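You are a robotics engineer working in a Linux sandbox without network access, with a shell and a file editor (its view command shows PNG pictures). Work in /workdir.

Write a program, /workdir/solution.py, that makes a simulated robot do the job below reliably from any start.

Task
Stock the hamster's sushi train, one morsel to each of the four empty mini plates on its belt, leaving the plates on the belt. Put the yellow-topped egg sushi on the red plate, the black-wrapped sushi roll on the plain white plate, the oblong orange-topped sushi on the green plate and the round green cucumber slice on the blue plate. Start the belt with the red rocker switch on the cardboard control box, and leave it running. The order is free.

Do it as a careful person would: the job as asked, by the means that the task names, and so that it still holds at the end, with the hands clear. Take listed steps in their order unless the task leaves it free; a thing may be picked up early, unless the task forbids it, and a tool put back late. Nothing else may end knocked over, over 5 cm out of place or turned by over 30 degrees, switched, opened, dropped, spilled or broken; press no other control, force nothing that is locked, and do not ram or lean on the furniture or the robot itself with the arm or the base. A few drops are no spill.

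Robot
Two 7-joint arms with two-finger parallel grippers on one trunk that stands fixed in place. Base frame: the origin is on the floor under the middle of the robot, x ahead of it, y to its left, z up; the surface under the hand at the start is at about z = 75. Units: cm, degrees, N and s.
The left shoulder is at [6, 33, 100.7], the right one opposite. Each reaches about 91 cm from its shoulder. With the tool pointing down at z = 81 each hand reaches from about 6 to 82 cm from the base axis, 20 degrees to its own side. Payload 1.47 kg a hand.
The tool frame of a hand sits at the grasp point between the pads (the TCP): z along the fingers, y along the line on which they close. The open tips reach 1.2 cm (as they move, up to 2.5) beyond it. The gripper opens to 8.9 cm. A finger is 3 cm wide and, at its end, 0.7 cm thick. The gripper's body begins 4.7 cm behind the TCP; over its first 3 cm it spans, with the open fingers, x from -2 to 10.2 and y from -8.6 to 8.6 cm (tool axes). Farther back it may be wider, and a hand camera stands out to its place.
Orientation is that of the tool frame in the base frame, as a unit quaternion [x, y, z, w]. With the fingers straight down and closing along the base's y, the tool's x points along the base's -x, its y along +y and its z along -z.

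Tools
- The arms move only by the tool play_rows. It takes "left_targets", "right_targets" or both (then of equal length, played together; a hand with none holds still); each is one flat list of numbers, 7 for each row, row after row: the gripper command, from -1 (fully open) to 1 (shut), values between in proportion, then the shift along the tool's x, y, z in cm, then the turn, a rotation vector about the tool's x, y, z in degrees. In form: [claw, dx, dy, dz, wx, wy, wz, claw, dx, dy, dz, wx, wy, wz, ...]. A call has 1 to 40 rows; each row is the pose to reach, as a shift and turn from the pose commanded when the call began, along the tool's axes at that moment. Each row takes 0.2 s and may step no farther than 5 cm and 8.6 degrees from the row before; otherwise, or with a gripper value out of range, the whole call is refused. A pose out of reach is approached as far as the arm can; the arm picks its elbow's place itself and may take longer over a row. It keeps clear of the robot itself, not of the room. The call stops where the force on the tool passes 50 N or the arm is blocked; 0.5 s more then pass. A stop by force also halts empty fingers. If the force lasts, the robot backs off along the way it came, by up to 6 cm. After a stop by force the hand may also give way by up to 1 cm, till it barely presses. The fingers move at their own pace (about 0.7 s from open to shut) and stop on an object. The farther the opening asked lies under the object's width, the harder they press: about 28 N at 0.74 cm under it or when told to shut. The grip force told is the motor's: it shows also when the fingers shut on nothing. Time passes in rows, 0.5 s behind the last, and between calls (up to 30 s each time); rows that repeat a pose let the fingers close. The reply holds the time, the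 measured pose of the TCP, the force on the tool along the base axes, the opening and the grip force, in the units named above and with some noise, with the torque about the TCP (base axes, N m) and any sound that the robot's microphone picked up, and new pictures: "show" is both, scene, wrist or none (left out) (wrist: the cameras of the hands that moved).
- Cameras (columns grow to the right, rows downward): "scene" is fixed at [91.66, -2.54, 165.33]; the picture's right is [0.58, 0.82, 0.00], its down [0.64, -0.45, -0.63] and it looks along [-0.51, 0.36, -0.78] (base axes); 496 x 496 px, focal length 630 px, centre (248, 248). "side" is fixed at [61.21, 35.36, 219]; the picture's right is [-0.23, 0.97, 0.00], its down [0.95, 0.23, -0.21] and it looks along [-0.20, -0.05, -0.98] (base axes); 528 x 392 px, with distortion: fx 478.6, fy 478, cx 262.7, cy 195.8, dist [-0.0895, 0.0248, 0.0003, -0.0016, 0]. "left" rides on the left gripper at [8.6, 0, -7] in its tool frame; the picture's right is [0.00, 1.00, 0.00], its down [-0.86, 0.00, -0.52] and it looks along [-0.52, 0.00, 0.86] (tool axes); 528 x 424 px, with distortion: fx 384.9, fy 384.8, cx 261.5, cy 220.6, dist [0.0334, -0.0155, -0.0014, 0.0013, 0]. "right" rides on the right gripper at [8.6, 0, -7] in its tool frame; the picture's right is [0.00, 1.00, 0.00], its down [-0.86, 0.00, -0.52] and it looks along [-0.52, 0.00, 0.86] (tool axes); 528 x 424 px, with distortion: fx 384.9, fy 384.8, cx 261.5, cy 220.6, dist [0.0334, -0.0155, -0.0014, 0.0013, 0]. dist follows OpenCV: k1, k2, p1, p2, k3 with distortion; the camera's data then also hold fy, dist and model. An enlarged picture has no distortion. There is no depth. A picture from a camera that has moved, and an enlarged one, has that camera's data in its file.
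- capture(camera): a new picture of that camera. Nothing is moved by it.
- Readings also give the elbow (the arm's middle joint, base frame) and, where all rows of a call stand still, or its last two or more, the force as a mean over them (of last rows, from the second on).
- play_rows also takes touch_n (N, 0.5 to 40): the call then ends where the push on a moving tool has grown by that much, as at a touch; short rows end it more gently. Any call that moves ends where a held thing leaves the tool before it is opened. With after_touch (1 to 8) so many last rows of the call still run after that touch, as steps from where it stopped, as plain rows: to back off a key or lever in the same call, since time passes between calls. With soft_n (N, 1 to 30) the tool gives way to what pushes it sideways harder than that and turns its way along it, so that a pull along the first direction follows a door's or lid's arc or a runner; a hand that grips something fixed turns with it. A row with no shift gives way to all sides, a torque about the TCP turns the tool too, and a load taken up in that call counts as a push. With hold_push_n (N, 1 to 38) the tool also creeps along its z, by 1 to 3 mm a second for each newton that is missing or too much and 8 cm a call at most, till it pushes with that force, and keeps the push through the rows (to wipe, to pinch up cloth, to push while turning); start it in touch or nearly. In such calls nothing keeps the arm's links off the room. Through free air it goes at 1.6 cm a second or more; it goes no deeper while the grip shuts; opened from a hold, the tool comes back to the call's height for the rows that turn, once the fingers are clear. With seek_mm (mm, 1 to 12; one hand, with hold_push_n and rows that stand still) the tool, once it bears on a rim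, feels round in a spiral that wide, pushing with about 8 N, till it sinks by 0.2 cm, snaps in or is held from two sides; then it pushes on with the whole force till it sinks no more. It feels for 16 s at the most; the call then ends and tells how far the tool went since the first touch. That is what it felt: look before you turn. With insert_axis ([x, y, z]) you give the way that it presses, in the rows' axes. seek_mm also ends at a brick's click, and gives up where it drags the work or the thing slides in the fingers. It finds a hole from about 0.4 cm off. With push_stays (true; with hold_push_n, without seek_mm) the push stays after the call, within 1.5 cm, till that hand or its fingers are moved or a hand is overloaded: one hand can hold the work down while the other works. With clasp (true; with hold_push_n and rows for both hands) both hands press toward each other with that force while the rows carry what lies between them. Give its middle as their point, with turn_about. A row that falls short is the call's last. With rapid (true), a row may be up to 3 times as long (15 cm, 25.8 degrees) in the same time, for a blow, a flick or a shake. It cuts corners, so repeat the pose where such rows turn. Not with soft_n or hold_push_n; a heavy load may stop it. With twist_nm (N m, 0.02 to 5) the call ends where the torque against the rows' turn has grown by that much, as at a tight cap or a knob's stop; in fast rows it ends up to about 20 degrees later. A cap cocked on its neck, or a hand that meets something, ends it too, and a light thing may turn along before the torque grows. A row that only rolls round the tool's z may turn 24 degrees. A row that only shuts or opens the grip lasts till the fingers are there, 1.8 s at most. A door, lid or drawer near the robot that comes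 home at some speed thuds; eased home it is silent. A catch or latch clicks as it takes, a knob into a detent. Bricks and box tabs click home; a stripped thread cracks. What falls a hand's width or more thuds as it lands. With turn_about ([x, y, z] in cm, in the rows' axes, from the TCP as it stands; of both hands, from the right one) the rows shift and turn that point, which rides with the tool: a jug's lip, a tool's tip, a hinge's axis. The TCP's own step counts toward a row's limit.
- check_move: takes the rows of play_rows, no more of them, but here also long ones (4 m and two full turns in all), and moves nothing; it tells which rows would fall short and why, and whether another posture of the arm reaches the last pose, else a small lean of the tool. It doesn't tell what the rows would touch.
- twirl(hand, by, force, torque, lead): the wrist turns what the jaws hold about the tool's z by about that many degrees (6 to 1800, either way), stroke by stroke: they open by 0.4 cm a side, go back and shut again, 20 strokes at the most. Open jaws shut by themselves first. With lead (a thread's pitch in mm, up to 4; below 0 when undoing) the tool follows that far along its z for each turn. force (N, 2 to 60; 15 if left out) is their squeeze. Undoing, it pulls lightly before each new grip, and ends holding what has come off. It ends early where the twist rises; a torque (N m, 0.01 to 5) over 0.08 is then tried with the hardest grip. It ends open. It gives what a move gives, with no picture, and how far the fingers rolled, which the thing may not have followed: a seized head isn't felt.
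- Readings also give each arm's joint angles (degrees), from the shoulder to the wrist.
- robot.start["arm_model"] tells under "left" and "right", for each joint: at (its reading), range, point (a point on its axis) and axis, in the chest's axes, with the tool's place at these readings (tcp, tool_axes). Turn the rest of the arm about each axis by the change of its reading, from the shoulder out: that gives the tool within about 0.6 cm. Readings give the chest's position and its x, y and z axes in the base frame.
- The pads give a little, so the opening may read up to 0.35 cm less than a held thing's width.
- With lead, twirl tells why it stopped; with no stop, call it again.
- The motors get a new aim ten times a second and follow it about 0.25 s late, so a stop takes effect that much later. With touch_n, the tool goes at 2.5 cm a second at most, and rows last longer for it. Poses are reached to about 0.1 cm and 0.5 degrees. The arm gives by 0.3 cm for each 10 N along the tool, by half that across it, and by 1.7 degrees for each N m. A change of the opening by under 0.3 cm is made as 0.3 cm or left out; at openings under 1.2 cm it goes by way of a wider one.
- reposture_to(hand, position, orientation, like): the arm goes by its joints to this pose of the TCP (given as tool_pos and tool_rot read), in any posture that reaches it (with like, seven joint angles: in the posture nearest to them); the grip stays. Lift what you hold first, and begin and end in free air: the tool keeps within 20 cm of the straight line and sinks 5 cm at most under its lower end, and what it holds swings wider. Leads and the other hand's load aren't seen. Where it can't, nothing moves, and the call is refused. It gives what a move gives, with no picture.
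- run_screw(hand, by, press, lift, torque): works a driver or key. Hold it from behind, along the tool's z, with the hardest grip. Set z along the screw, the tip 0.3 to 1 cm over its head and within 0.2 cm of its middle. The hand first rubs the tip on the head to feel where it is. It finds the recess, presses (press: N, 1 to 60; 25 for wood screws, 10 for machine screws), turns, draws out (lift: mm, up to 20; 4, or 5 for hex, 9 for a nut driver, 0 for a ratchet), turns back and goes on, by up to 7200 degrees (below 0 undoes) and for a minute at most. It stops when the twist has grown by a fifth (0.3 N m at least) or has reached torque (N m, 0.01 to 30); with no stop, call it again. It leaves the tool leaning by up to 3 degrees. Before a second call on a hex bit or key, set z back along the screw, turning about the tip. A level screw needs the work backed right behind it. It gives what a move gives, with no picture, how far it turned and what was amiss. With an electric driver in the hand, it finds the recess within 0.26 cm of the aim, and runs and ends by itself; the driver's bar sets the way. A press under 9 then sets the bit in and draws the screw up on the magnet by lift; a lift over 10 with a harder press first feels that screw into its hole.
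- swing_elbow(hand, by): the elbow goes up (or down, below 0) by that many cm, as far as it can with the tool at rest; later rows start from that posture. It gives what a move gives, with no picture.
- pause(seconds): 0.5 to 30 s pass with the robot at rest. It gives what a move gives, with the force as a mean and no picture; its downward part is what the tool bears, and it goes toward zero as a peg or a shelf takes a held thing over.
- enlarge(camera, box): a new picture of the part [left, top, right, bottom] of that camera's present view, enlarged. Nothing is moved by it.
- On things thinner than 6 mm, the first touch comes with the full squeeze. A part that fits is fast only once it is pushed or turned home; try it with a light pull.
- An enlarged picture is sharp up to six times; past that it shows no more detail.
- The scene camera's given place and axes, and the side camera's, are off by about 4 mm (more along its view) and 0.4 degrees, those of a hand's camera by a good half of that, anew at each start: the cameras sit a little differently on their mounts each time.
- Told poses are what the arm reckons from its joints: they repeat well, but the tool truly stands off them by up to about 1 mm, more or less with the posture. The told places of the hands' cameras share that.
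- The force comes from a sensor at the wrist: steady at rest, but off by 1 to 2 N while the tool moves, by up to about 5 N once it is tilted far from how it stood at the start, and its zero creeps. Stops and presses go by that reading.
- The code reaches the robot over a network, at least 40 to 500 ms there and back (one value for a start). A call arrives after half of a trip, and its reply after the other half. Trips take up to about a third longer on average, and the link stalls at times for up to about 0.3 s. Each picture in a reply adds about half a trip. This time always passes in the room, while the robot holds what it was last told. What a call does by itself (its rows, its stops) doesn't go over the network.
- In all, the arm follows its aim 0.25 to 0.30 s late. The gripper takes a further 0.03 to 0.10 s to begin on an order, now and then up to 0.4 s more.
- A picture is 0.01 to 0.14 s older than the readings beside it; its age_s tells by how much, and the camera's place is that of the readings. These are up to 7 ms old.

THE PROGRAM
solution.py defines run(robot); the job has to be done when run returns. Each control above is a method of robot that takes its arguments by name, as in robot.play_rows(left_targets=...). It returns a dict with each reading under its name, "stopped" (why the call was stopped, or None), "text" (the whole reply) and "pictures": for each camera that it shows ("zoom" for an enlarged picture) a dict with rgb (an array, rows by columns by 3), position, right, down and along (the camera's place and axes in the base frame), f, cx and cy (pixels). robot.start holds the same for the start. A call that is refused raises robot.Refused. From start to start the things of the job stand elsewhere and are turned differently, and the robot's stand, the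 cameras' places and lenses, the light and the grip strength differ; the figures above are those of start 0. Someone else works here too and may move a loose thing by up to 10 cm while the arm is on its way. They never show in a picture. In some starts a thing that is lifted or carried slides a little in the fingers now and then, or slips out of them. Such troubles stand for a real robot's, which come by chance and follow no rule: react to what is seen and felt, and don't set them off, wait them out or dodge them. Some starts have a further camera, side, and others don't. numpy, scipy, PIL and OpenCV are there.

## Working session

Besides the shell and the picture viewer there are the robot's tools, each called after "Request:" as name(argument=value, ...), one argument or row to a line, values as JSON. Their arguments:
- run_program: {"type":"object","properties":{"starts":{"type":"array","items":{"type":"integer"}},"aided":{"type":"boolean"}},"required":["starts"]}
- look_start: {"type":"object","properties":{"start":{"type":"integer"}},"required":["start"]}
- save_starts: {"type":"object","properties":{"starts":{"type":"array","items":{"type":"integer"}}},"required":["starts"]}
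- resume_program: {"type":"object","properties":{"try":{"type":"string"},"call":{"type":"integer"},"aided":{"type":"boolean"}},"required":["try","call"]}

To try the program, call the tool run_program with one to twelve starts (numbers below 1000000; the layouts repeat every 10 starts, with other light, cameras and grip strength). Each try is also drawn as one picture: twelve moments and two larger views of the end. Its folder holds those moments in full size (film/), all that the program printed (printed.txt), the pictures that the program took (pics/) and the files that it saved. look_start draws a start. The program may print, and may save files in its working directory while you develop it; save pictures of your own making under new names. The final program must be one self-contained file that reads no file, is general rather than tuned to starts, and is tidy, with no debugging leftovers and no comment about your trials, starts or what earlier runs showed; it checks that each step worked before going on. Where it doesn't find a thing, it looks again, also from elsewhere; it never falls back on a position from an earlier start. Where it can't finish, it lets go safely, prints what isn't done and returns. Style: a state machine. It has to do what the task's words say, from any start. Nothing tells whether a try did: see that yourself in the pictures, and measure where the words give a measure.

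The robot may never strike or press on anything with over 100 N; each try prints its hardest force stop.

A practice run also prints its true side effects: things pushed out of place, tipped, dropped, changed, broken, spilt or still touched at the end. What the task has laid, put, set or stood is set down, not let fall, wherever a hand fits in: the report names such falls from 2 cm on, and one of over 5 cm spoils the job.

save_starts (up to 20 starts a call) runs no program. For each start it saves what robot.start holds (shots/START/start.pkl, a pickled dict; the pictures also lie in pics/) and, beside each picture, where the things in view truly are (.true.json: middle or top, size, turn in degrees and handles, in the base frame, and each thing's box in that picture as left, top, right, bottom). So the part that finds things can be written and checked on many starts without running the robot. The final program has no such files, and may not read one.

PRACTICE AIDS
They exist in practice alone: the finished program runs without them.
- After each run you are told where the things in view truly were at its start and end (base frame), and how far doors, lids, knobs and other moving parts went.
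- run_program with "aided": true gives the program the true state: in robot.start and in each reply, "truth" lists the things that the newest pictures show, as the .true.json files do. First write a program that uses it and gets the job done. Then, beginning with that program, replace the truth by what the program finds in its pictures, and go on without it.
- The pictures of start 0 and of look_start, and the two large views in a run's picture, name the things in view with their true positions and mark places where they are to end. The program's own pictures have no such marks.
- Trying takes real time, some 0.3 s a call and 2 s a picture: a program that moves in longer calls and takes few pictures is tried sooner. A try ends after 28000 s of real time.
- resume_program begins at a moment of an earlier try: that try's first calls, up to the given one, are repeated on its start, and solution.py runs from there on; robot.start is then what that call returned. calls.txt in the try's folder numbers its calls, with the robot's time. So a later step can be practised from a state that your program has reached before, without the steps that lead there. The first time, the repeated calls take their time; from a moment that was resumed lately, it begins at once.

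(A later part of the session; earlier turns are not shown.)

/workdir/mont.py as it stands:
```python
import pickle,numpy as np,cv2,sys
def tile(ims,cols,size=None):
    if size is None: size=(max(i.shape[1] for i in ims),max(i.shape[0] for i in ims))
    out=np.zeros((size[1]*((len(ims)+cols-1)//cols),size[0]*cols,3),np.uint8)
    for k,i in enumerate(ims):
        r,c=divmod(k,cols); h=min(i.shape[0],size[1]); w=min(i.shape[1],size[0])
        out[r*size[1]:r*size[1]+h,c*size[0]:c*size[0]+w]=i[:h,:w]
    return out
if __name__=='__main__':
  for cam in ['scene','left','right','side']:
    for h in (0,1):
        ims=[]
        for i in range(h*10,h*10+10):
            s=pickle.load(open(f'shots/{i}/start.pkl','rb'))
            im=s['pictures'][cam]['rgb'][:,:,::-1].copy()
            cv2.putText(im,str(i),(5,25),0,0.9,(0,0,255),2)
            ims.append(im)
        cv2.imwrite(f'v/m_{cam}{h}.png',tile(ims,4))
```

```bash
cd /workdir && cat part_p.py part_m.py part_d.py
```

```text
# ------------------------------------------------------------------------------- stances

LOOK_BACK, NEAR_BACK, HOVER = 7.0, 3.0, 1.3
ROOM_TO_GRIP, ROOM_TO_RELEASE = 1.8, 0.7
TRAVEL_HEIGHT = 31.0
CAMERA_TILT = 31.0
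LEANS = (0, 10, 15, 20, 25, 30, 35, 40, -10, -15, -20, -25)
RIGHTING_LEANS = (3, 63)
ALL_ROUND = np.arange(0, 360, 10)


def tip_gap(posture):
    """How far above the surface the fingertips stay as they grip."""
    return 0.08 if posture.height < 1 else 0.15


def held_middle(lean, posture):
    """Where, in the tool frame, a morsel's middle lies once it is gripped with this lean."""
    cos, sin = heading_vector(lean)
    inward = 0 if lean == 0 else min(0.4, 0.35 / math.tan(math.radians(2 * abs(lean))))
    lowest = np.sign(lean) * np.array([inward * cos - FINGER_HALF_WIDTH, 0, inward * sin]) + TIP * UP
    return lowest + (posture.height / 2 - tip_gap(posture)) * np.array([sin, 0, -cos])


def best_stance(shop, hand, middles, facings, lean, held, opening, obstacles, radius, extra=0.0):
    """Cost and pose of the best way to bring the held point to one of the middles."""
    middles = np.broadcast_to(middles, (len(facings), 3))
    turned = wrap(facings - azimuth(hand, middles))
    angles = np.column_stack([azimuth(hand, middles) + turned, 0 * turned + lean, 0 * turned])
    poses = poses_at(middles, angles, held)
    looks = backed_off(poses, LOOK_BACK)
    room = np.minimum(joint_room(hand, poses), joint_room(hand, looks))
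    costs = 3 * (1 - room) + np.abs(turned) / 200 + extra
    fit = [index for index in np.argsort(costs) if room[index] >= 0][:40]
    if not fit:
        return np.inf, None
    poses, looks, costs = poses[fit], looks[fit], costs[fit]
    clearance = np.min([shop.clearance(stage, opening, obstacles)
                        for stage in (poses, backed_off(poses, NEAR_BACK), looks)], axis=0)
    eyes = looks[:, :3] + tool_axes(looks[:, 3:]) @ CAMERA_IN_TOOL
    costs += 4 * np.maximum(1.5 - clearance, 0) + 3 * ~shop.in_sight(eyes, middles[fit], radius, obstacles)
    costs[clearance < 0.35] = np.inf
    return costs.min(), poses[costs.argmin()]


def best_overlook(shop, hand, point, distance, facing):
    """Cost and pose from which this hand's camera looks down on a point."""
    angles = np.array(list(itertools.product(azimuth(hand, point) + np.arange(-90, 91, 10),
                                             range(10, 50, 5), [0])), float)
    sight = tool_axes(angles - [0, CAMERA_TILT, 0])[..., 2]
    poses = poses_at(point - distance * sight, angles, CAMERA_IN_TOOL)
    room = joint_room(hand, poses)
    costs = 3 * (1 - room) + np.abs(angles[:, 1] - CAMERA_TILT) / 8 + np.abs(wrap(angles[:, 0] - facing)) / 40
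    costs[(room < 0) | (shop.clearance(poses, FULL_OPENING, shop.obstacles(above=6)) < 1.5)] = np.inf
    return costs.min(), poses[costs.argmin()]


def best_press(shop, hand, point):
    """Cost and pose that put the lowest corner of the shut fingers on a point of the switch."""
    facings = azimuth(hand, point) + wrap(shop.heading - azimuth(hand, point)) + np.arange(-60, 61, 15)
    angles = np.array(list(itertools.product(facings, range(20, 45, 5), range(-40, 41, 10))), float)
    corners = np.array([[x * FINGER_HALF_WIDTH, y * FINGER_THICKNESS, TIP] for x in (-1, 1) for y in (-1, 1)])
    poses = poses_at(point, angles, corners[np.argmin((tool_axes(angles) @ corners.T)[:, 2], axis=1)])
    room = np.minimum(joint_room(hand, poses), joint_room(hand, backed_off(poses, LOOK_BACK)))
    clearance = shop.clearance(poses, 0, shop.obstacles(above=SWITCH_HEIGHT))
    costs = 3 * (1 - room) + 4 * np.maximum(1.5 - clearance, 0) + np.abs(angles[:, 2]) / 30 + angles[:, 1] / 40
    costs[(room < 0) | (clearance < 0.3)] = np.inf
    return costs.min(), poses[costs.argmin()]


def perch(hand, pose, height):
    """A pose with the same angles, high over everything, as near as the arm's range allows."""
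    high = shifted(pose, max(height - pose[2], 0) * UP)
    outward = np.r_[heading_vector(azimuth(hand, pose)), 0]
    poses = np.array([shifted(high, step * outward) for step in sorted(range(-24, 19, 3), key=abs)])
    return poses[np.argmax(np.minimum(joint_room(hand, poses), 0.3))]


def parking(hand):
    """A pose out at the hand's own side, clear of the cameras' view."""
    facing = 75.0 * OUTWARD[hand]
    return np.array([*(SHOULDERS[hand][:2] + 40 * heading_vector(facing)), TABLE_Z + 35, facing, 0, 0])


# ------------------------------------------------------------------------ arms and cameras

class Setback(Exception):
    """A step did not work out; the state machine decides how to go on."""


class Arms:
    """The robot's moves, in terms of poses and openings."""

    def __init__(self, robot):
        self.robot = robot
        self.reply = robot.start
        self.asked_opening = {hand: robot.start[f"{hand}_opening"] for hand in SHOULDERS}

    def reading(self, hand, name):
        return self.reply[f"{hand}_{name}"]

    def frame(self, hand):
        rotation = Rotation.from_quat(self.reading(hand, "tool_rot"))
        return np.array(self.reading(hand, "tool_pos"), float), rotation

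    def pose(self, hand):
        """The measured pose, its facing counted the way that the last joint is wound."""
        position, rotation = self.frame(hand)
        facing, pitch, roll = rotation.as_euler("ZYX", degrees=True)
        wound = azimuth(hand, position) + OUTWARD[hand] * self.reading(hand, "joint angles")[6]
        return np.array([*position, wound + wrap(facing - wound), -pitch, wrap(roll - 180)])

    def elbow_twist(self, hand):
        return abs(self.reading(hand, "joint angles")[2])

    def off_by(self, hand, pose):
        """How far the fingertips are from where this pose has them, at the worst."""
        position, rotation = self.frame(hand)
        turn = (rotation.inv() * Rotation.from_matrix(tool_axes(pose[3:]))).magnitude()
        return np.linalg.norm(position - pose[:3]) + 2 * TIP * turn

    def rows(self, hand, poses):
        position, rotation = self.frame(hand)
        poses = np.atleast_2d(poses)
        shifts = rotation.inv().apply(poses[:, :3] - position)
        turns = (rotation.inv() * Rotation.from_matrix(tool_axes(poses[:, 3:]))).as_rotvec(degrees=True)
        claw = np.clip(1 - 2 * self.asked_opening[hand] / FULL_OPENING, -1, 1)
        return np.column_stack([np.full(len(poses), claw), shifts, turns]).ravel().tolist()

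    def play(self, hand, rows, **options):
        self.reply = self.robot.play_rows(**{f"{hand}_targets": rows}, **options)
        return self.reply["stopped"]

    def in_reach(self, hand, poses):
        verdict = self.robot.check_move(**{f"{hand}_targets": self.rows(hand, poses)})
        return "fall short" not in verdict["text"]

    def move(self, hand, waypoints, step):
        """Go through the waypoints, in stretches that are checked first, with the elbow kept up."""
        ahead = list(waypoints)
        while ahead:
            poses = sample_line([self.pose(hand), *ahead], step)[1:]
            stretch, ahead = poses[:22], list(poses[22:])
            if len(stretch) > 8 and not self.in_reach(hand, stretch):
                raise Setback(f"the {hand} arm cannot follow its way")
            stopped = self.play(hand, self.rows(hand, stretch))
            if stopped or self.off_by(hand, stretch[-1]) > 1.0:
                raise Setback(f"the {hand} arm did not arrive: {stopped or 'it fell short'}")
            if ahead and 30 < self.elbow_twist(hand) < 100:
                self.reply = self.robot.swing_elbow(hand=hand, by=20)

    def feel(self, hand, goal, force, step):
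        """Go straight toward the goal until the push reaches this force; whether it did."""
        poses = sample_line([self.pose(hand), goal], step)[1:]
        return bool(self.play(hand, self.rows(hand, poses[:40]), touch_n=force))

    def swing_to(self, hand, pose):
        """Go by the joints, through free air, and arrive with the elbow up."""
        outward, toward = OUTWARD[hand], azimuth(hand, pose)
        self.reply = self.robot.reposture_to(
            hand=hand, position=pose[:3].tolist(),
            orientation=Rotation.from_matrix(tool_axes(pose[3:])).as_quat().tolist(),
            like=[float(-outward * toward), 0, 0, 100, 0, 70, float(outward * (pose[3] - toward))])
        if self.off_by(hand, pose) > 1.0:
            raise Setback(f"the {hand} arm did not arrive: {self.reply['stopped']}")

    def set_opening(self, hand, opening):
        if opening != self.asked_opening[hand]:
            self.asked_opening[hand] = opening
            self.play(hand, self.rows(hand, self.pose(hand))[:1] + [0.0] * 6)

    def pause(self, seconds):
        self.reply = self.robot.pause(seconds=seconds)

    def grip_force(self, hand):
        first = self.reading(hand, "grasp_force")
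        self.pause(0.5)
        return (first + self.reading(hand, "grasp_force")) / 2


class Cameras:
    """Takes pictures, and learns from the fingertips in them how the hands' cameras sit."""

    def __init__(self, robot, arms):
        self.robot, self.arms = robot, arms
        self.fixed = [name for name in robot.start["pictures"] if name not in SHOULDERS]
        self.start_frames = {hand: arms.frame(hand) for hand in SHOULDERS}
        self.offsets = {hand: [] for hand in SHOULDERS}

    def as_view(self, camera, picture):
        view = View(picture)
        if camera in SHOULDERS:
            offset = camera_offset(view, *self.arms.frame(camera), self.arms.reading(camera, "opening"))
            if offset is not None:
                self.offsets[camera].append(offset)
            if self.offsets[camera]:
                view.eye = view.eye + np.median(self.offsets[camera], axis=0) @ view.axes[:2]
        return view

    def aim(self, camera):
        """The camera's present place and lens, without a new picture."""
        view = View(self.robot.start["pictures"][camera])
        if camera in SHOULDERS:
            (position, rotation), (start, start_rotation) = self.arms.frame(camera), self.start_frames[camera]
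            turn = rotation * start_rotation.inv()
            view.eye, view.axes = position + turn.apply(view.eye - start), turn.apply(view.axes)
        return view

    def look(self, camera):
        return self.as_view(camera, self.robot.capture(camera=camera)["pictures"][camera])

    def zoom(self, camera, point, radius):
        aim = self.aim(camera)
        centre = np.clip(aim.pixels(point), 0, aim.size)
        half = np.maximum(radius * aim.scale(point), 24) * aim.size / aim.size[1]
        box = [*np.maximum(centre - half, 0), *np.minimum(centre + half, aim.size)]
        picture = self.robot.enlarge(camera=camera, box=[int(edge) for edge in box])["pictures"]["zoom"]
        return self.as_view(camera, picture)

    def inspect(self, camera, thing, near, reach, tipped_too=False):
        """The thing, if an enlarged picture shows it within reach of this point."""
        if not self.aim(camera).shows(near):
            return None
        return thing.fit(self.zoom(camera, near + 0.4 * UP, reach + 2.5), near, reach, tipped_too)


# ---- development logging (not in the final program)
import pickle as _pk
_LOG=[]; _N=[0]
def _log(*a):
    _LOG.append(' '.join(str(x) for x in a)); open('log.txt','w').write('\n'.join(_LOG)+'\n')
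print=_log
np.set_printoptions(suppress=True,precision=2,linewidth=200)
def _wrap_state(name):
    f=getattr(Job,name)
    def g(self):
        r=f(self); e=self.errand
        extra=''
        if name=='plan' and e and r is State.APPROACH: extra=f'{e.morsel.name} {e.hand} pick {e.pick.round()} place {e.place.round()} spot {e.spot}'
        if name=='survey_belt': extra=f'{self.shop}'
        if name=='carry': extra=f'{self.arms.reading(e.hand,"opening")} {self.arms.reading(e.hand,"grasp_force")} {np.round(self.arms.reading(e.hand,"joint angles"))}'
        _log('%5.0f'%self.arms.reply['clock'],name,'->',r.name,extra); return r
    setattr(Job,name,g)
for _s in State:
    if _s is not State.DONE: _wrap_state(_s.value)
_insp=Cameras.inspect
def _i(self,camera,thing,near,reach,tipped_too=False):
    r=_insp(self,camera,thing,near,reach,tipped_too)
    _log('       #%d'%_N[0],camera,thing.name,'None near %s'%near if r is None else '%.2f%s %s yaw %.0f d %s'%(r.score,'' if r.posture.upright else ' TIPPED',r.point,r.yaw,(r.point-near)[:2])); return r
Cameras.inspect=_i
_av=Cameras.as_view
def _a(self,camera,picture):
    v=_av(self,camera,picture); _N[0]+=1
    p=dict(picture); p['position']=v.eye; p['state']={k:x for k,x in self.arms.reply.items() if k not in('pictures','text','arm_model','truth')}
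    _pk.dump(p,open('%03d_%s.pkl'%(_N[0],camera),'wb')); return v
Cameras.as_view=_a
_gf=Arms.grip_force
def _g(self,hand):
    f=_gf(self,hand); _log('       grip %.2f'%self.asked_opening[hand],self.reading(hand,'opening'),'%.2f'%f); return f
Arms.grip_force=_g
_fe=Arms.feel
def _f(self,hand,goal,force,step):
    r=_fe(self,hand,goal,force,step); _log('       feel',force,r,'above goal %.2f'%(self.pose(hand)[2]-goal[2]),self.reading(hand,'wrist_force')); return r
Arms.feel=_f
```

```bash
cd /workdir && cat part_s.py
```

```text
# --------------------------------------------------------------------- the state machine

class State(enum.Enum):
    CLEAR_VIEW = "clear_view"
    FIND_SHOP = "find_shop"
    SURVEY_BELT = "survey_belt"
    FIND_MORSELS = "find_morsels"
    PLAN = "plan"
    APPROACH = "approach"
    GRIP = "grip"
    CARRY = "carry"
    SET_DOWN = "set_down"
    CHECK_PLATE = "check_plate"
    START_BELT = "start_belt"
    CHECK_BELT = "check_belt"
    RECOVER = "recover"
    WITHDRAW = "withdraw"
    DONE = "done"


@dataclass
class Errand:
    """One morsel's way in one hand: to its plate, or to a better place on the table."""
    morsel: Thing
    hand: str
    pick: np.ndarray
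    place: np.ndarray
    held: np.ndarray
    spot: np.ndarray = None     # the place on the table, if it does not go to its plate


MAX_ERRANDS, MAX_SEARCHES, MAX_SETBACKS = 9, 3, 14
PRESS_FORCES = (22, 38, 40)
SQUEEZES = (0.05, 0.06, 0.07, 0.08, 0.09, 0.1, 0.12, 0.14, 0.16, 0.18)


class Job:
    """Each state is a method that does one step, checks it and returns the next state."""

    def __init__(self, robot):
        self.arms = Arms(robot)
        self.cameras = Cameras(robot, self.arms)
        self.shop = None
        self.plates = {}            # morsel: the middle of its plate's floor
        self.sightings = {}         # morsel: where and how it was last seen
        self.served, self.handled, self.given_up = set(), set(), set()
        self.tries = Counter()
        self.errand = None
        self.last_errand = None
        self.holding = False
        self.belt_running = False

    # ---- getting about

    def waiting(self):
        return [morsel for morsel in MENU if morsel not in self.served | self.given_up]

    def obstacles(self, without=None, above=-1.0):
        loose = [self.shop.disc(seen.point + seen.posture.height * UP, morsel.radius + 0.1)
                 for morsel, seen in self.sightings.items() if morsel is not without]
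        return self.shop.obstacles(loose, above)

    def is_parked(self, hand):
        return self.arms.off_by(hand, parking(hand)) < 2

    def cheapest(self, stance):
        """The hand and pose for which a stance costs least; a hand that is out is preferred."""
        options = {hand: stance(hand) for hand in SHOULDERS}
        hand = min(options, key=lambda hand: options[hand][0] + 0.7 * self.is_parked(hand))
        return (hand, options[hand][1]) if np.isfinite(options[hand][0]) else (None, None)

    def route(self, hand, start, goal):
        return plan_route(self.shop, hand, start, goal, self.arms.asked_opening[hand], self.obstacles(), False)

    def follow_route(self, hand, goal):
        if self.arms.off_by(hand, goal) > 0.2:
            route = self.route(hand, self.arms.pose(hand), goal) if self.shop else [None, goal]
            if route is None:
                raise Setback(f"there is no free way for the {hand} hand")
            self.arms.move(hand, route[1:], 4.0)

    def travel(self, hand, goal):
        """Take an empty hand to a pose: directly if it is near, else high over everything."""
        here = self.arms.pose(hand)
        near = (abs(azimuth(hand, goal) - azimuth(hand, here)) < 25 and abs(goal[3] - here[3]) < 90
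                and self.arms.elbow_twist(hand) < 35)
        if not (near and self.shop and self.route(hand, here, goal)):
            height = (self.shop.table_z if self.shop else TABLE_Z) + TRAVEL_HEIGHT
            self.follow_route(hand, perch(hand, here, height))
            self.arms.swing_to(hand, perch(hand, goal, height))
        self.follow_route(hand, goal)

    def park(self, but=None):
        for hand in SHOULDERS:
            if hand != but and not self.is_parked(hand):
                self.travel(hand, parking(hand))

    def bring(self, hand, goal, opening):
        self.park(but=hand)
        self.arms.set_opening(hand, opening)
        self.travel(hand, goal)

    def overlook(self, local, distance, turn=0.0):
        """Put a hand's camera over a point of the shop; returns that hand, or None."""
        point = self.shop.to_room(local)
        hand, pose = self.cheapest(
            lambda hand: best_overlook(self.shop, hand, point, distance, self.shop.heading + turn))
        if hand:
            self.bring(hand, pose, FULL_OPENING)
        return hand

    def overlook_belt(self, attempt):
        along, turn = [(0, 0), (-4, 20), (4, -20)][attempt % 3]
        hand = self.overlook([-1, along, BELT_HEIGHT], 31, turn)
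        if hand is None:
            raise Setback("no hand can look down on the belt")
        return hand

    # ---- finding things

    def search(self, camera, morsels, tipped_too):
        """Look through this camera's whole picture for these morsels; returns those not found."""
        view, missing = self.cameras.look(camera), []
        for morsel in morsels:
            levels = (0, BELT_HEIGHT) if morsel in self.handled else (0,)
            spots = [(score * (0.5 if self.shop.to_shop(point)[0] > FLOOR_FRONT else 1), point)
                     for level in levels for score, point in spot_morsel(view, morsel, self.shop, level)]
            spots = [point for score, point in sorted(spots, key=lambda spot: -spot[0]) if score > 0.08]
            found = (self.cameras.inspect(camera, morsel, point, 1.5, tipped_too) for point in spots[:5])
            sighting = next(filter(None, found), None)
            if sighting:
                self.sightings[morsel] = sighting
            else:
                missing.append(morsel)
        return missing

    def lookouts(self):
        """Points of the shop to look down on, those by the last errand's way first."""
        points = np.array([[u, v, 0] for u in (-33, -10) for v in (-15, 15, -45, 45)
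                           if u < FLOOR_FRONT or RIGHT_WALL < v < LEFT_WALL] + [[8, 0, 0]], float)
        if self.last_errand:
            ends = self.shop.to_shop([self.last_errand.pick[:3], self.last_errand.place[:3]])
            points = points[np.argsort(np.linalg.norm(points[:, None] - ends, axis=2).sum(axis=1))]
        return points

    def lies_on_plate(self, morsel, sighting):
        return bool(sighting and sighting.posture.upright and MENU[morsel].radius - 0.55
                    > np.linalg.norm((sighting.point - self.plates[morsel])[:2]))

    def note(self, morsel, sighting):
        """Keep what a look at a morsel's plate showed."""
        self.sightings.pop(morsel, None)
        self.served.discard(morsel)
        if sighting:
            self.sightings[morsel] = sighting
        if self.lies_on_plate(morsel, sighting):
            self.served.add(morsel)

    # ---- choosing a way

    def errands(self, morsel, to_plate):
        """(cost, errand) of each way to take a morsel to its plate, or to the table nearer to it."""
        shop, seen, plate_point = self.shop, self.sightings[morsel], self.plates[morsel]
        posture = seen.posture
        if not posture.upright:
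            ways = [([seen.yaw], *RIGHTING_LEANS), ([seen.yaw + 180], *RIGHTING_LEANS[::-1])]
            if posture.period == 180:
                ways += [([facing + 180], *leans) for (facing,), *leans in ways]
        else:
            ways = [([seen.yaw, seen.yaw + 180] if posture.period else ALL_ROUND, lean, lean) for lean in LEANS]
        if to_plate:
            targets, facings, extra = plate_point + (PLATE_RIM - PLATE_FLOOR + 0.1 - tip_gap(posture)) * UP, ALL_ROUND, 0
            rest = PLATE_RIM
        else:
            targets, facings, extra = self.table_spots(morsel)
            rest = 0.0
        middles = targets + (posture.height / 2 if posture.upright else 0.9) * UP
        at_pick = self.obstacles(morsel, seen.point[2] - shop.table_z + 0.3)
        at_place = self.obstacles(morsel, rest)
        for hand, (pick_facings, lean, place_lean) in itertools.product(SHOULDERS, ways):
            held = held_middle(lean, posture)
            pick_cost, pick = best_stance(shop, hand, seen.point + posture.height / 2 * UP, np.array(pick_facings),
                                          lean, held, posture.width + ROOM_TO_GRIP, at_pick, 1.0)
            if np.isfinite(pick_cost):
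                place_cost, place = best_stance(shop, hand, middles, facings, place_lean, held,
                                                posture.width + ROOM_TO_RELEASE, at_place, 1.6, extra)
                if np.isfinite(place_cost):
                    spot = None if to_plate else np.r_[(place[:3] + tool_axes(place[3:]) @ held)[:2], shop.table_z]
                    yield (pick_cost + place_cost + abs(lean) / 15 + 0.7 * self.is_parked(hand)
                           + 3 * self.tries[morsel, hand, lean]), Errand(morsel, hand, pick, place, held, spot)

    def table_spots(self, morsel):
        """Points, facings and costs of free places on the table; those near the plate are cheap."""
        local = np.array(list(itertools.product((-40, -33, -26), range(-40, 41, 8), [0])), float)
        spots = self.shop.to_room(local)
        lying = np.array([seen.point for seen in self.sightings.values()])
        spots = spots[np.linalg.norm(spots[:, None] - lying, axis=2).min(axis=1) > 5]
        points, facings = np.repeat(spots, 12, axis=0), np.tile(np.arange(0, 360, 30), len(spots))
        toward = self.plates[morsel] - points
        return points, facings, np.linalg.norm(toward, axis=1) / 6 + np.abs(wrap(facings - bearing(toward), 180)) / 45

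    def carry_route(self, errand, start):
        width = self.sightings[errand.morsel].posture.width
        return plan_route(self.shop, errand.hand, start, backed_off(errand.place, LOOK_BACK), width,
                          self.obstacles(errand.morsel), True)

    def best_errand(self, morsel, to_plate):
        options = sorted(self.errands(morsel, to_plate), key=lambda option: option[0])
        return next((errand for _, errand in options[:6]
                     if self.carry_route(errand, backed_off(errand.pick, NEAR_BACK))), None)

    # ---- the states

    def clear_view(self):
        self.park()
        return State.FIND_SHOP

    def find_shop(self):
        """Find the restaurant in the fixed cameras' pictures, else look round with the hands."""
        self.tries["shop"] += 1
        self.shop = None
        views = [self.cameras.look(camera) for camera in self.cameras.fixed] if self.tries["shop"] == 1 else []
        for hand, toward in itertools.product(SHOULDERS, (-25, 10, 45)) if not views else ():
            facing = OUTWARD[hand] * toward
            self.bring(hand, np.array([*(SHOULDERS[hand][:2] + 45 * heading_vector(facing)), TABLE_Z + 40,
                                       facing, 50, 0]), FULL_OPENING)
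            views.append(self.cameras.look(hand))
        self.shop = spot_shop(views)
        if self.shop is None:
            return State.FIND_SHOP if self.tries["shop"] < MAX_SEARCHES else State.WITHDRAW
        return State.SURVEY_BELT

    def survey_belt(self):
        """From above: where the belt and the plates are, and which morsels lie on them."""
        for attempt in range(MAX_SEARCHES):
            hand = self.overlook_belt(attempt)
            view = self.cameras.look(hand)
            shop = fit_shop(view, self.shop)
            if shop is None:
                continue
            if not self.plates:
                self.shop = shop
            for morsel, its_plate in MENU.items():
                if morsel in self.handled and morsel in self.plates:
                    sighting = self.cameras.inspect(hand, morsel, self.plates[morsel], 2.0, True)
                    if sighting or morsel in self.served:
                        self.note(morsel, sighting)
                    if sighting:
                        continue
                found = self.cameras.inspect(hand, its_plate, scan_belt(view, its_plate, self.shop), 1.5)
                if found:
                    self.plates[morsel] = found.point
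            if len(self.plates) == len(MENU):
                break
        if not self.plates:
            return State.FIND_SHOP if self.tries["shop"] < MAX_SEARCHES else State.WITHDRAW
        self.given_up |= MENU.keys() - self.plates.keys()
        return State.FIND_MORSELS if self.waiting() else State.START_BELT

    def find_morsels(self):
        """Find the morsels whose place is not known: with the fixed cameras, then with the hands."""
        missing = [morsel for morsel in self.waiting() if morsel not in self.sightings]
        for attempt in range(MAX_SEARCHES - 1):
            tipped_too = attempt > 0 or any(morsel in self.handled for morsel in missing)
            if missing:
                self.park()
            for camera in self.cameras.fixed:
                missing = missing and self.search(camera, missing, attempt > 0)
            for local in self.lookouts():
                hand = missing and self.overlook(local, 36, 30 * attempt)
                if hand:
                    missing = self.search(hand, missing, tipped_too)
        self.given_up.update(missing)
        return State.PLAN

    def plan(self):
        """Choose the next errand; when none is left, go over the plates once more."""
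        if not self.waiting():
            return State.SURVEY_BELT
        if any(morsel not in self.sightings for morsel in self.waiting()):
            return State.FIND_MORSELS
        morsel = self.waiting()[0]
        self.tries[morsel] += 1
        self.errand = None
        if self.tries[morsel] <= MAX_ERRANDS:
            upright = self.sightings[morsel].posture.upright
            self.errand = (upright and self.best_errand(morsel, True)) or self.best_errand(morsel, False)
        if self.errand is None:
            self.given_up.add(morsel)
            return State.PLAN
        self.last_errand = self.errand
        return State.APPROACH

    def approach(self):
        """Close in on the morsel, looking twice on the way in case it has been moved."""
        errand, morsel, hand = self.errand, self.errand.morsel, self.errand.hand
        seen = self.sightings[morsel]
        look = backed_off(errand.pick, LOOK_BACK)
        self.bring(hand, look, seen.posture.width + ROOM_TO_GRIP)
        for reach in (2.5, 1.0):
            again = self.cameras.inspect(hand, morsel, seen.point, reach, morsel in self.handled or not seen.posture.upright)
            if again is None:
                del self.sightings[morsel]
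                self.arms.move(hand, [backed_off(look, 5)], 3.0)
                self.search(hand, [morsel], morsel in self.handled)
                return State.PLAN
            self.sightings[morsel] = again
            turn = wrap(again.yaw - seen.yaw, again.posture.period or 360)
            if again.posture is not seen.posture or abs(turn) > 20:
                self.arms.move(hand, [look], 3.0)
                return State.PLAN
            errand.pick = poses_at(again.point + again.posture.height / 2 * UP, errand.pick[3:] + [turn, 0, 0], errand.held)
            seen = again
            if reach > 1:
                if not self.arms.in_reach(hand, errand.pick):
                    raise Setback(f"the {hand} hand does not reach the {morsel.name}")
                self.arms.move(hand, [backed_off(errand.pick, NEAR_BACK)], 3.0)
        return State.GRIP

    def grip(self):
        """Feel for the surface, close just till the morsel is felt, and lift it."""
        arms, morsel, hand = self.arms, self.errand.morsel, self.errand.hand
        seen, pick = self.sightings[morsel], self.errand.pick
        gap = tip_gap(seen.posture)
        arms.move(hand, [shifted(pick, (0.55 - gap) * UP)], 1.0)
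        if not arms.feel(hand, shifted(pick, -1.1 * UP), 2.5, 0.1):
            raise Setback(f"no surface was felt under the {morsel.name}")
        surplus = arms.pose(hand)[2] + gap - pick[2]
        if abs(surplus) > 0.15 and abs(seen.point[2] - self.shop.table_z) < 0.01 and not self.handled:
            self.raise_table(surplus)
        self.errand.pick = pick = shifted(arms.pose(hand), gap * UP)
        arms.move(hand, [pick], 1.0)
        self.handled.add(morsel)
        self.holding = True
        for squeeze in SQUEEZES:
            arms.set_opening(hand, seen.posture.width + 0.4)
            arms.set_opening(hand, seen.posture.width - squeeze)
            if arms.grip_force(hand) >= 0.5:
                break
        else:
            raise Setback(f"the {morsel.name} was not felt between the fingers")
        arms.move(hand, [shifted(pick, 0.7 * UP), backed_off(pick, NEAR_BACK)], 1.0)
        if self.cameras.inspect(hand, morsel, seen.point, 0.5, not seen.posture.upright):
            raise Setback(f"the {morsel.name} stayed behind")
        return State.CARRY

    def raise_table(self, surplus):
        """Take over the table's height as it was felt."""
        self.shop.table_z += surplus
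        for point in [*self.plates.values(), *(seen.point for seen in self.sightings.values()), self.errand.place]:
            point[2] += surplus

    def carry(self):
        """Carry the morsel low to where it goes, and look at the plate once more."""
        errand = self.errand
        route = self.carry_route(errand, self.arms.pose(errand.hand))
        if route is None:
            raise Setback(f"there is no free way for the {errand.morsel.name}")
        self.arms.move(errand.hand, route[1:], 4.0)
        if errand.spot is None:
            found = self.cameras.inspect(errand.hand, MENU[errand.morsel], self.plates[errand.morsel], 1.5)
            if found:
                errand.place = shifted(errand.place, found.point - self.plates[errand.morsel])
                self.plates[errand.morsel] = found.point
        return State.SET_DOWN

    def set_down(self):
        self.release(self.errand.place)
        return State.CHECK_PLATE

    def release(self, pose):
        """Lower the morsel to this pose or till it touches, open a little and draw back."""
        arms, hand = self.arms, self.errand.hand
        arms.move(hand, [shifted(pose, HOVER * UP)], 1.5)
        arms.feel(hand, pose, 2.0, 0.2)
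        arms.set_opening(hand, self.sightings[self.errand.morsel].posture.width + ROOM_TO_RELEASE)
        self.holding = False
        arms.move(hand, [shifted(pose, 1.5 * UP), backed_off(pose, LOOK_BACK)], 1.5)

    def check_plate(self):
        """See that the morsel lies where it was put; from above, if it is hidden from here."""
        errand, morsel = self.errand, self.errand.morsel
        point = self.plates[morsel] if errand.spot is None else errand.spot
        self.note(morsel, self.cameras.inspect(errand.hand, morsel, point, 2.0, True))
        return State.PLAN if morsel in self.sightings or errand.spot is not None else State.SURVEY_BELT

    def start_belt(self):
        """Press the far end of the red rocker."""
        self.errand = None
        arms, shop, force = self.arms, self.shop, PRESS_FORCES[self.tries["switch"]]
        self.tries["switch"] += 1
        middle, point = (shop.to_room([*(SWITCH_AT + [along, 0]), SWITCH_HEIGHT]) for along in (0, 1.0))
        hand, pose = self.cheapest(lambda hand: best_press(shop, hand, point))
        if hand is None:
            return State.WITHDRAW
        self.bring(hand, backed_off(pose, LOOK_BACK + self.tries["switch"]), 0.0)
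        found = self.cameras.inspect(hand, SWITCH, middle, 1.5)
        if found is None:
            raise Setback("the red switch was not seen")
        pose = shifted(pose, found.point - middle)
        arms.move(hand, [shifted(pose, 0.8 * UP)], 2.0)
        arms.feel(hand, shifted(pose, -0.5 * UP), 2.0, 0.15)
        arms.feel(hand, shifted(pose, -(1.0 + 0.035 * force) * UP), force, 0.2)
        arms.move(hand, [shifted(pose, 1.5 * UP), backed_off(pose, LOOK_BACK)], 2.0)
        return State.CHECK_BELT

    def check_belt(self):
        """The belt runs if its plates move on between two pictures."""
        hand, places = self.overlook_belt(self.tries["switch"] - 1), []
        for _ in range(2):
            view = self.cameras.look(hand)
            places.append([scan_belt(view, its_plate, self.shop) for its_plate in MENU.values()])
            self.arms.pause(1.5)
        self.belt_running = np.sum(np.linalg.norm(np.subtract(*places), axis=1) > 1.2) >= 2
        return State.WITHDRAW if self.belt_running or self.tries["switch"] == len(PRESS_FORCES) else State.START_BELT

    def recover(self):
        """Put down what is held, get clear, and take stock afresh."""
        self.arms.pause(0.5)
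        if self.holding:
            self.put_back()
        for hand in SHOULDERS:
            pose = self.arms.pose(hand)
            if pose[2] < TABLE_Z + TRAVEL_HEIGHT - 8:
                self.arms.feel(hand, shifted(pose, 4 * UP), 10, 1.0)
        if self.errand:
            self.tries[self.errand.morsel, self.errand.hand, round(self.errand.pick[4] / 5) * 5] += 1
            self.sightings.pop(self.errand.morsel, None)
            self.errand = None
        if self.tries["setbacks"] >= MAX_SETBACKS or self.tries["switch"] == len(PRESS_FORCES):
            return State.WITHDRAW
        if self.tries["switch"]:
            return State.CHECK_BELT
        return State.SURVEY_BELT if self.shop else State.CLEAR_VIEW

    def put_back(self):
        """Return the morsel to where it was taken; failing that, set it on what is below."""
        errand, here = self.errand, self.arms.pose(self.errand.hand)
        self.tries["put back", self.tries[errand.morsel], errand.morsel] += 1
        if self.tries["put back", self.tries[errand.morsel], errand.morsel] == 1:
            route = plan_route(self.shop, errand.hand, here, shifted(errand.pick, HOVER * UP),
                               self.arms.asked_opening[errand.hand], self.obstacles(errand.morsel), True)
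            if route:
                self.arms.move(errand.hand, route[1:], 3.0)
                return self.release(errand.pick)
        self.holding = False
        self.arms.feel(errand.hand, shifted(here, -20 * UP), 2.5, 0.5)
        self.arms.set_opening(errand.hand, self.arms.asked_opening[errand.hand] + ROOM_TO_RELEASE)
        return None

    def withdraw(self):
        self.tries["withdraw"] += 1
        if self.tries["withdraw"] <= 2:
            self.park()
        return State.DONE

    def left_undone(self):
        undone = [f"the {morsel.name} is not on the {its_plate.name}"
                  for morsel, its_plate in MENU.items() if morsel not in self.served]
        return undone + ["the belt is not running"] * (not self.belt_running)


def run(robot):
    job, state = Job(robot), State.CLEAR_VIEW
    while state is not State.DONE:
        try:
            state = getattr(job, state.value)()
        except (Setback, robot.Refused) as trouble:
            print(f"Setback in {state.value}: {trouble}")
            job.tries["setbacks"] += 1
            ending = state is State.WITHDRAW or job.tries["setbacks"] > MAX_SETBACKS + 2
            state = State.WITHDRAW if ending else State.RECOVER
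    undone = job.left_undone()
    print("Not done: " + "; ".join(undone) if undone else "All four plates are stocked and the belt is running.")
```

```bash
cd /workdir && cat lib.py t11.py t5.py show.py; ls runs; ls runs/010_start20 | head -80
```

```text
import pickle,glob,json,time
exec(''.join(open('/workdir/part_%s.py'%k).read() for k in 'avpms'))
np.set_printoptions(suppress=True,precision=2,linewidth=200)
def L(f): return pickle.load(open(f,'rb'))
TN=dict(zip(['egg mini sushi','mini sushi roll','carrot mini sushi','cucumber slice','red mini plate','white mini plate','green mini plate','blue mini plate'],[*MENU,*MENU.values()]))
SN=dict(egg='egg mini sushi',roll='mini sushi roll',carrot='carrot mini sushi',cucumber='cucumber slice')
def draw(v,fit,col=(255,0,255)):
    im=v.rgb[:,:,::-1].copy(); c=v.pixels(fit.point+Rotation.from_euler('z',fit.yaw,degrees=True).apply(fit.posture.corners))
    cv2.polylines(im,[cv2.convexHull(c.round().astype('i4'))],True,col,1); return im
from t3 import station
def trueshop(i):
    o,R=station(i%10); return Shop(o,float(np.degrees(np.arctan2(R[1,0],R[0,0]))))
def handof(p):
    st=p['state']; h=min(SHOULDERS,key=lambda h:np.linalg.norm(np.array(st[h+'_tool_pos'])-p['position']))
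    return h,np.array(st[h+'_tool_pos']),Rotation.from_quat(st[h+'_tool_rot']),st[h+'_opening']
from lib import *
class R:
    def __init__(s,i): s.start=L(f'shots/{i}/start.pkl')
def mk(i):
    j=Job(R(i)); j.shop=trueshop(i); T={t['name']:t for t in json.load(open(f'shots/{i}/pics/000_scene.true.json'))['things']}
    for mn,pn in zip(list(TN)[:4],list(TN)[4:]):
        m=TN[mn]; j.sightings[m]=Sighting(np.array([*T[mn]['centre'][:2],75.]),T[mn]['yaw'] if m.postures[0].period else 0,m.postures[0],1); j.plates[m]=np.array([*T[pn]['centre'][:2],75+PLATE_FLOOR])
    return j
if __name__=='__main__':
  for i in range(10):
    j=mk(i); t0=time.time(); out=[]
    for m in MENU:
        o=sorted(j.errands(m,True),key=lambda o:o[0]); e=j.best_errand(m,True)
        out.append('%s %.1f %s%s'%(m.name[:3],o[0][0],e.hand[0],np.r_[e.pick[3:5],e.place[3]].round().astype(int)) if e else m.name+' NONE %d'%len(o))
        j.sightings[m].point=j.plates[m]
    S=j.shop
    print(i,*out,'over',[round(best_overlook(S,h,S.to_room([-1,0,BELT_HEIGHT]),31,S.heading)[0],1) for h in SHOULDERS],'press',[round(best_press(S,h,S.to_room([*(SWITCH_AT+[1,0]),SWITCH_HEIGHT]))[0],1) for h in SHOULDERS],'%.1fs'%(time.time()-t0))
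from lib import *
from mont import tile
import sys
a=[];b=[];c_=[]
for f,P in [('010_start20/037_left',[70.4,37.1,81]),('010_start20/042_left',[70.4,37.1,81]),('010_start20/047_left',[70.4,37.1,81]),('010_start20/046_left',[70.4,37.1,81]),('010_start20/007_left',[70.4,37.1,81]),('007_start17/23_cucumber_placed',None)]:
    p=L(f'runs/{f}.pkl'); v=View(p)
    if P is None: P=[t for t in p['truth'] if t['name']=='cucumber slice'][0]['centre']
    P=np.array(P)
    c=v.pixels(P); r=int(2*v.scale(P)); cut=lambda im:cv2.resize(cv2.getRectSubPix(im,(2*r,2*r),tuple(c)),(260,260),interpolation=cv2.INTER_AREA)
    a.append(cut(v.rgb[:,:,::-1].copy())); b.append(cut(cv2.cvtColor((v.likeness('pale green',P)*255).astype('u1'),cv2.COLOR_GRAY2BGR)))
    q=v.pixels(P+np.array([[x,0,.2] for x in (0,.5,.8,.9,.95,1.1)])).round().astype(int); print(f,[[round(float(ch[y,x]),2) for ch in v.colours] for x,y in q])
cv2.imwrite('v/a.png',tile(a+b,6))
import sys,pickle,cv2,numpy as np
from mont import tile
# show.py out cols scale files...
out,cols,sc=sys.argv[1],int(sys.argv[2]),float(sys.argv[3])
ims=[]
for f in sys.argv[4:]:
    im=pickle.load(open(f,'rb'))['rgb'][:,:,::-1].copy() if f.endswith('pkl') else cv2.imread(f)
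    if sc!=1: im=cv2.resize(im,None,fx=sc,fy=sc,interpolation=cv2.INTER_CUBIC if sc>1 else cv2.INTER_AREA)
    cv2.putText(im,f.split('/')[-1][:-4],(5,15),0,0.5,(255,0,255),1)
    ims.append(im)
cv2.imwrite(out,tile(ims,cols))
002_start0
003_start0
004_start4
004_start5
005_start5
006_start2
006_start3
006_start6
006_start9
007_start11
007_start13
007_start14
007_start15
007_start17
007_start18
008_start13
009_start13
010_start20
010_start23
001_scene.pkl
002_side.pkl
003_left.pkl
004_left.pkl
005_left.pkl
006_left.pkl
007_left.pkl
008_scene.pkl
009_scene.pkl
010_scene.pkl
011_scene.pkl
012_scene.pkl
013_left.pkl
014_left.pkl
015_left.pkl
016_left.pkl
017_left.pkl
018_left.pkl
019_left.pkl
020_left.pkl
021_left.pkl
022_left.pkl
023_left.pkl
024_left.pkl
025_left.pkl
026_left.pkl
027_left.pkl
028_left.pkl
029_left.pkl
030_left.pkl
031_left.pkl
032_left.pkl
033_left.pkl
034_left.pkl
035_left.pkl
036_left.pkl
037_left.pkl
038_left.pkl
039_left.pkl
040_left.pkl
041_left.pkl
042_left.pkl
043_left.pkl
044_scene.pkl
045_scene.pkl
046_left.pkl
047_left.pkl
048_left.pkl
049_left.pkl
050_left.pkl
051_left.pkl
052_left.pkl
053_left.pkl
054_left.pkl
055_left.pkl
056_left.pkl
057_left.pkl
058_left.pkl
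059_left.pkl
060_left.pkl
061_scene.pkl
062_scene.pkl
063_left.pkl
064_left.pkl
065_left.pkl
066_left.pkl
067_left.pkl
068_left.pkl
069_left.pkl
070_left.pkl
071_left.pkl
calls.txt
film
film.png
log.txt
pics
printed.txt
solution.py
```

```bash
cd /workdir && cat runs/010_start20/log.txt | cut -c1-170 | head -150
```

```text
    8 clear_view -> FIND_SHOP 
    8 find_shop -> SURVEY_BELT 
       #4 left red plate 0.82 [64.72 42.34 80.75] yaw 0 d [0.08 0.21]
       #5 left white plate 0.76 [64.82 48.61 80.75] yaw 0 d [ 0.19 -0.01]
       #6 left green plate 0.82 [65.   53.04 80.75] yaw 0 d [ 0.37 -0.09]
       #7 left blue plate 0.78 [70.29 37.35 80.75] yaw 0 d [0.06 0.3 ]
   17 survey_belt -> FIND_MORSELS Shop(origin=array([69.93, 50.04]), heading=np.float64(0.08804652195197277), table_z=75.0)
       #9 scene egg sushi 0.88 [39.07 49.55 75.  ] yaw 100 d [ 0.03 -0.04]
       #10 scene sushi roll 0.88 [31.98 46.59 75.  ] yaw 0 d [-0.66  0.41]
       #11 scene orange-topped sushi 0.85 [45.92 59.54 75.  ] yaw 138 d [ 0.11 -0.06]
       #12 scene cucumber slice 0.91 [26.14  4.06 75.  ] yaw 0 d [ 0.04 -0.11]
   24 find_morsels -> PLAN 
   24 plan -> APPROACH egg sushi left pick [ 39.  49.  78. -80.  10.  -0.] place [65. 43. 84. 20. 10.  0.] spot None
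       #13 left egg sushi 0.91 [39.56 50.04 75.  ] yaw 100 d [0.49 0.49]
       #14 left egg sushi 0.88 [39.61 49.93 75.  ] yaw 100 d [ 0.05 -0.1 ]
   37 approach -> GRIP 
       feel 2.5 True above goal 0.95 [0.1, 0.3, 0.3]
       grip 1.05 1.12 0.45
       grip 1.04 1.04 1.00
       #15 left egg sushi None near [39.61 49.93 75.  ]
   50 grip -> CARRY 
       #16 left red plate 0.88 [64.73 42.22 80.75] yaw 0 d [ 0.01 -0.11]
   56 carry -> SET_DOWN 1.04 1.5 [ -2.  19.  -7. 105.   1.  46.  11.]
       feel 2.0 False above goal -0.01 [-0.1, 0.1, 0.0]
   63 set_down -> CHECK_PLATE 
       #17 left egg sushi 0.88 [64.54 42.22 80.75] yaw 18 d [-0.19 -0.  ]
   63 check_plate -> PLAN 
   63 plan -> APPROACH sushi roll left pick [ 31.  46.  78.  30. -10.   0.] place [ 64.  49.  84.   0. -10.  -0.] spot None
       #18 left sushi roll 0.86 [32.57 47.08 75.  ] yaw 0 d [0.59 0.49]
       #19 left sushi roll 0.87 [32.63 47.13 75.  ] yaw 0 d [0.06 0.05]
   71 approach -> GRIP 
       feel 2.5 True above goal 0.94 [0.2, 0.2, 0.0]
       grip 1.35 1.4 1.05
       #20 left sushi roll None near [32.63 47.13 75.  ]
   81 grip -> CARRY 
       #21 left white plate None near [64.82 48.61 80.75]
   86 carry -> SET_DOWN 1.4 0.1 [ -9.  40.  -8.  68.   3.  81. -16.]
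       feel 2.0 False above goal -0.07 [0.0, 0.3, 0.0]
   94 set_down -> CHECK_PLATE 
       #22 left sushi roll None near [64.82 48.61 80.75]
   94 check_plate -> SURVEY_BELT 
       #24 left egg sushi 0.90 [64.57 42.32 80.75] yaw 20 d [-0.16  0.1 ]
       #25 left sushi roll 0.77 [64.76 48.67 80.75] yaw 0 d [-0.07  0.05]
       #26 left green plate 0.83 [64.97 53.02 80.75] yaw 0 d [0.34 0.19]
       #27 left blue plate 0.78 [70.26 37.32 80.75] yaw 0 d [0.04 0.28]
   99 survey_belt -> FIND_MORSELS Shop(origin=array([69.93, 50.04]), heading=np.float64(0.08804652195197277), table_z=75.0)
   99 find_morsels -> PLAN 
   99 plan -> APPROACH orange-topped sushi left pick [ 46.  60.  78. -42.   0.  -0.] place [65. 53. 84. 30.  0.  0.] spot None
       #28 left orange-topped sushi 0.92 [46.37 59.9  75.  ] yaw 138 d [0.45 0.36]
       #29 left orange-topped sushi 0.93 [46.42 59.85 75.  ] yaw 138 d [ 0.06 -0.05]
  109 approach -> GRIP 
       feel 2.5 True above goal 0.96 [0.1, -0.1, 0.0]
       grip 1.05 1.08 0.80
       #30 left orange-topped sushi None near [46.42 59.85 75.  ]
  118 grip -> CARRY 
       #31 left green plate 0.84 [64.95 53.04 80.75] yaw 0 d [-0.02  0.02]
  123 carry -> SET_DOWN 1.08 0.9 [ -7.  34. -16.  82.  10.  66.   5.]
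       feel 2.0 False above goal 0.00 [-0.1, 0.0, 0.3]
  130 set_down -> CHECK_PLATE 
       #32 left orange-topped sushi 0.84 [64.87 53.   80.75] yaw 28 d [-0.08 -0.04]
  130 check_plate -> PLAN 
  130 plan -> APPROACH cucumber slice left pick [  26.    4.   78. -150.   15.   -0.] place [70. 38. 84. 90. 15.  0.] spot None
       #33 left cucumber slice 0.91 [26.6   5.04 75.  ] yaw 0 d [0.47 0.98]
       #34 left cucumber slice 0.91 [26.54  5.03 75.  ] yaw 0 d [-0.06 -0.  ]
  145 approach -> GRIP 
       feel 2.5 True above goal 0.99 [0.0, 0.2, 0.0]
       grip 1.83 1.87 0.65
       #35 left cucumber slice None near [26.54  5.03 75.  ]
  155 grip -> CARRY 
       #36 left blue plate 0.92 [70.43 37.15 80.75] yaw 0 d [ 0.16 -0.17]
  167 carry -> SET_DOWN 1.87 0.4 [ -6.  39.  13.  74. -25.  71. 103.]
       feel 2.0 False above goal -0.00 [0.0, 0.1, 0.5]
  174 set_down -> CHECK_PLATE 
       #37 left cucumber slice 0.69 [70.41 37.03 80.75] yaw 0 d [-0.02 -0.12]
  174 check_plate -> PLAN 
  174 plan -> SURVEY_BELT 
       #39 left egg sushi 0.90 [64.55 42.33 80.75] yaw 20 d [-0.18  0.1 ]
       #40 left sushi roll 0.79 [64.73 48.67 80.75] yaw 0 d [-0.1   0.06]
       #41 left orange-topped sushi 0.90 [64.82 52.98 80.75] yaw 28 d [-0.13 -0.05]
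       #42 left cucumber slice None near [70.43 37.15 80.75]
       #43 left blue plate 0.78 [70.23 37.33 80.75] yaw 0 d [0.   0.29]
  185 survey_belt -> FIND_MORSELS Shop(origin=array([69.93, 50.04]), heading=np.float64(0.08804652195197277), table_z=75.0)
       #45 scene cucumber slice 0.73 [70.05 36.86 80.6 ] yaw 0 d [0.   0.02]
  192 find_morsels -> PLAN 
  192 plan -> APPROACH cucumber slice left pick [ 70.  37.  83. 110.  10.   0.] place [70. 38. 84. 80. 10.  0.] spot None
       #46 left cucumber slice 0.56 [70.43 36.99 80.6 ] yaw 0 d [0.38 0.13]
       #47 left cucumber slice None near [70.43 36.99 80.6 ]
       #49 left cucumber slice 0.72 [70.47 36.94 80.6 ] yaw 0 d [ 0.01 -0.09]
  205 approach -> PLAN 
  205 plan -> APPROACH cucumber slice left pick [ 70.  37.  83. 120.  15.   0.] place [70. 38. 84. 90. 15.  0.] spot None
       #50 left cucumber slice 0.79 [70.46 37.03 80.6 ] yaw 0 d [-0.    0.09]
       #51 left cucumber slice 0.70 [70.47 37.06 80.6 ] yaw 0 d [0.   0.03]
  210 approach -> GRIP 
       feel 2.5 True above goal 0.97 [-0.2, 0.3, 0.8]
       grip 1.83 2.95 27.70
       #52 left cucumber slice None near [70.47 37.06 80.6 ]
  220 grip -> CARRY 
       #53 left blue plate None near [70.23 37.33 80.75]
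  223 carry -> SET_DOWN 2.95 28.0 [  9.  38. -10.  74. -10.  69.  95.]
       feel 2.0 False above goal -0.07 [0.5, 0.2, 0.1]
  230 set_down -> CHECK_PLATE 
       #54 left cucumber slice None near [70.23 37.33 80.75]
  230 check_plate -> SURVEY_BELT 
       #56 left egg sushi 0.90 [64.57 42.33 80.75] yaw 20 d [-0.16  0.11]
       #57 left sushi roll 0.81 [64.77 48.68 80.75] yaw 0 d [-0.06  0.06]
       #58 left orange-topped sushi 0.90 [64.86 52.99 80.75] yaw 28 d [-0.08 -0.05]
       #59 left cucumber slice None near [70.23 37.33 80.75]
       #60 left blue plate None near [69.93 37.04 80.75]
  242 survey_belt -> FIND_MORSELS Shop(origin=array([69.93, 50.04]), heading=np.float64(0.08804652195197277), table_z=75.0)
       #62 scene cucumber slice 0.64 [76.09 28.82 75.4 ] yaw 0 d [ 0.03 -0.22]
  248 find_morsels -> PLAN 
  248 plan -> PLAN 
  248 plan -> SURVEY_BELT 
       #64 left egg sushi 0.90 [64.56 42.34 80.75] yaw 20 d [-0.18  0.11]
       #65 left sushi roll 0.80 [64.74 48.68 80.75] yaw 0 d [-0.08  0.06]
       #66 left orange-topped sushi 0.91 [64.83 53.   80.75] yaw 28 d [-0.12 -0.04]
       #67 left cucumber slice None near [70.23 37.33 80.75]
       #68 left blue plate None near [69.93 37.04 80.75]
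  255 survey_belt -> START_BELT Shop(origin=array([69.93, 50.04]), heading=np.float64(0.08804652195197277), table_z=75.0)
       #69 left belt switch 0.58 [56.21 21.79 79.95] yaw 8 d [ 0.04 -0.02]
       feel 2.0 True above goal 0.73 [-0.3, -0.2, 0.8]
       feel 22 True above goal 1.48 [-1.5, 1.1, 4.5]
  276 start_belt -> CHECK_BELT 
  292 check_belt -> WITHDRAW 
  298 withdraw -> DONE 
Not done: the cucumber slice is not on the blue plate
```

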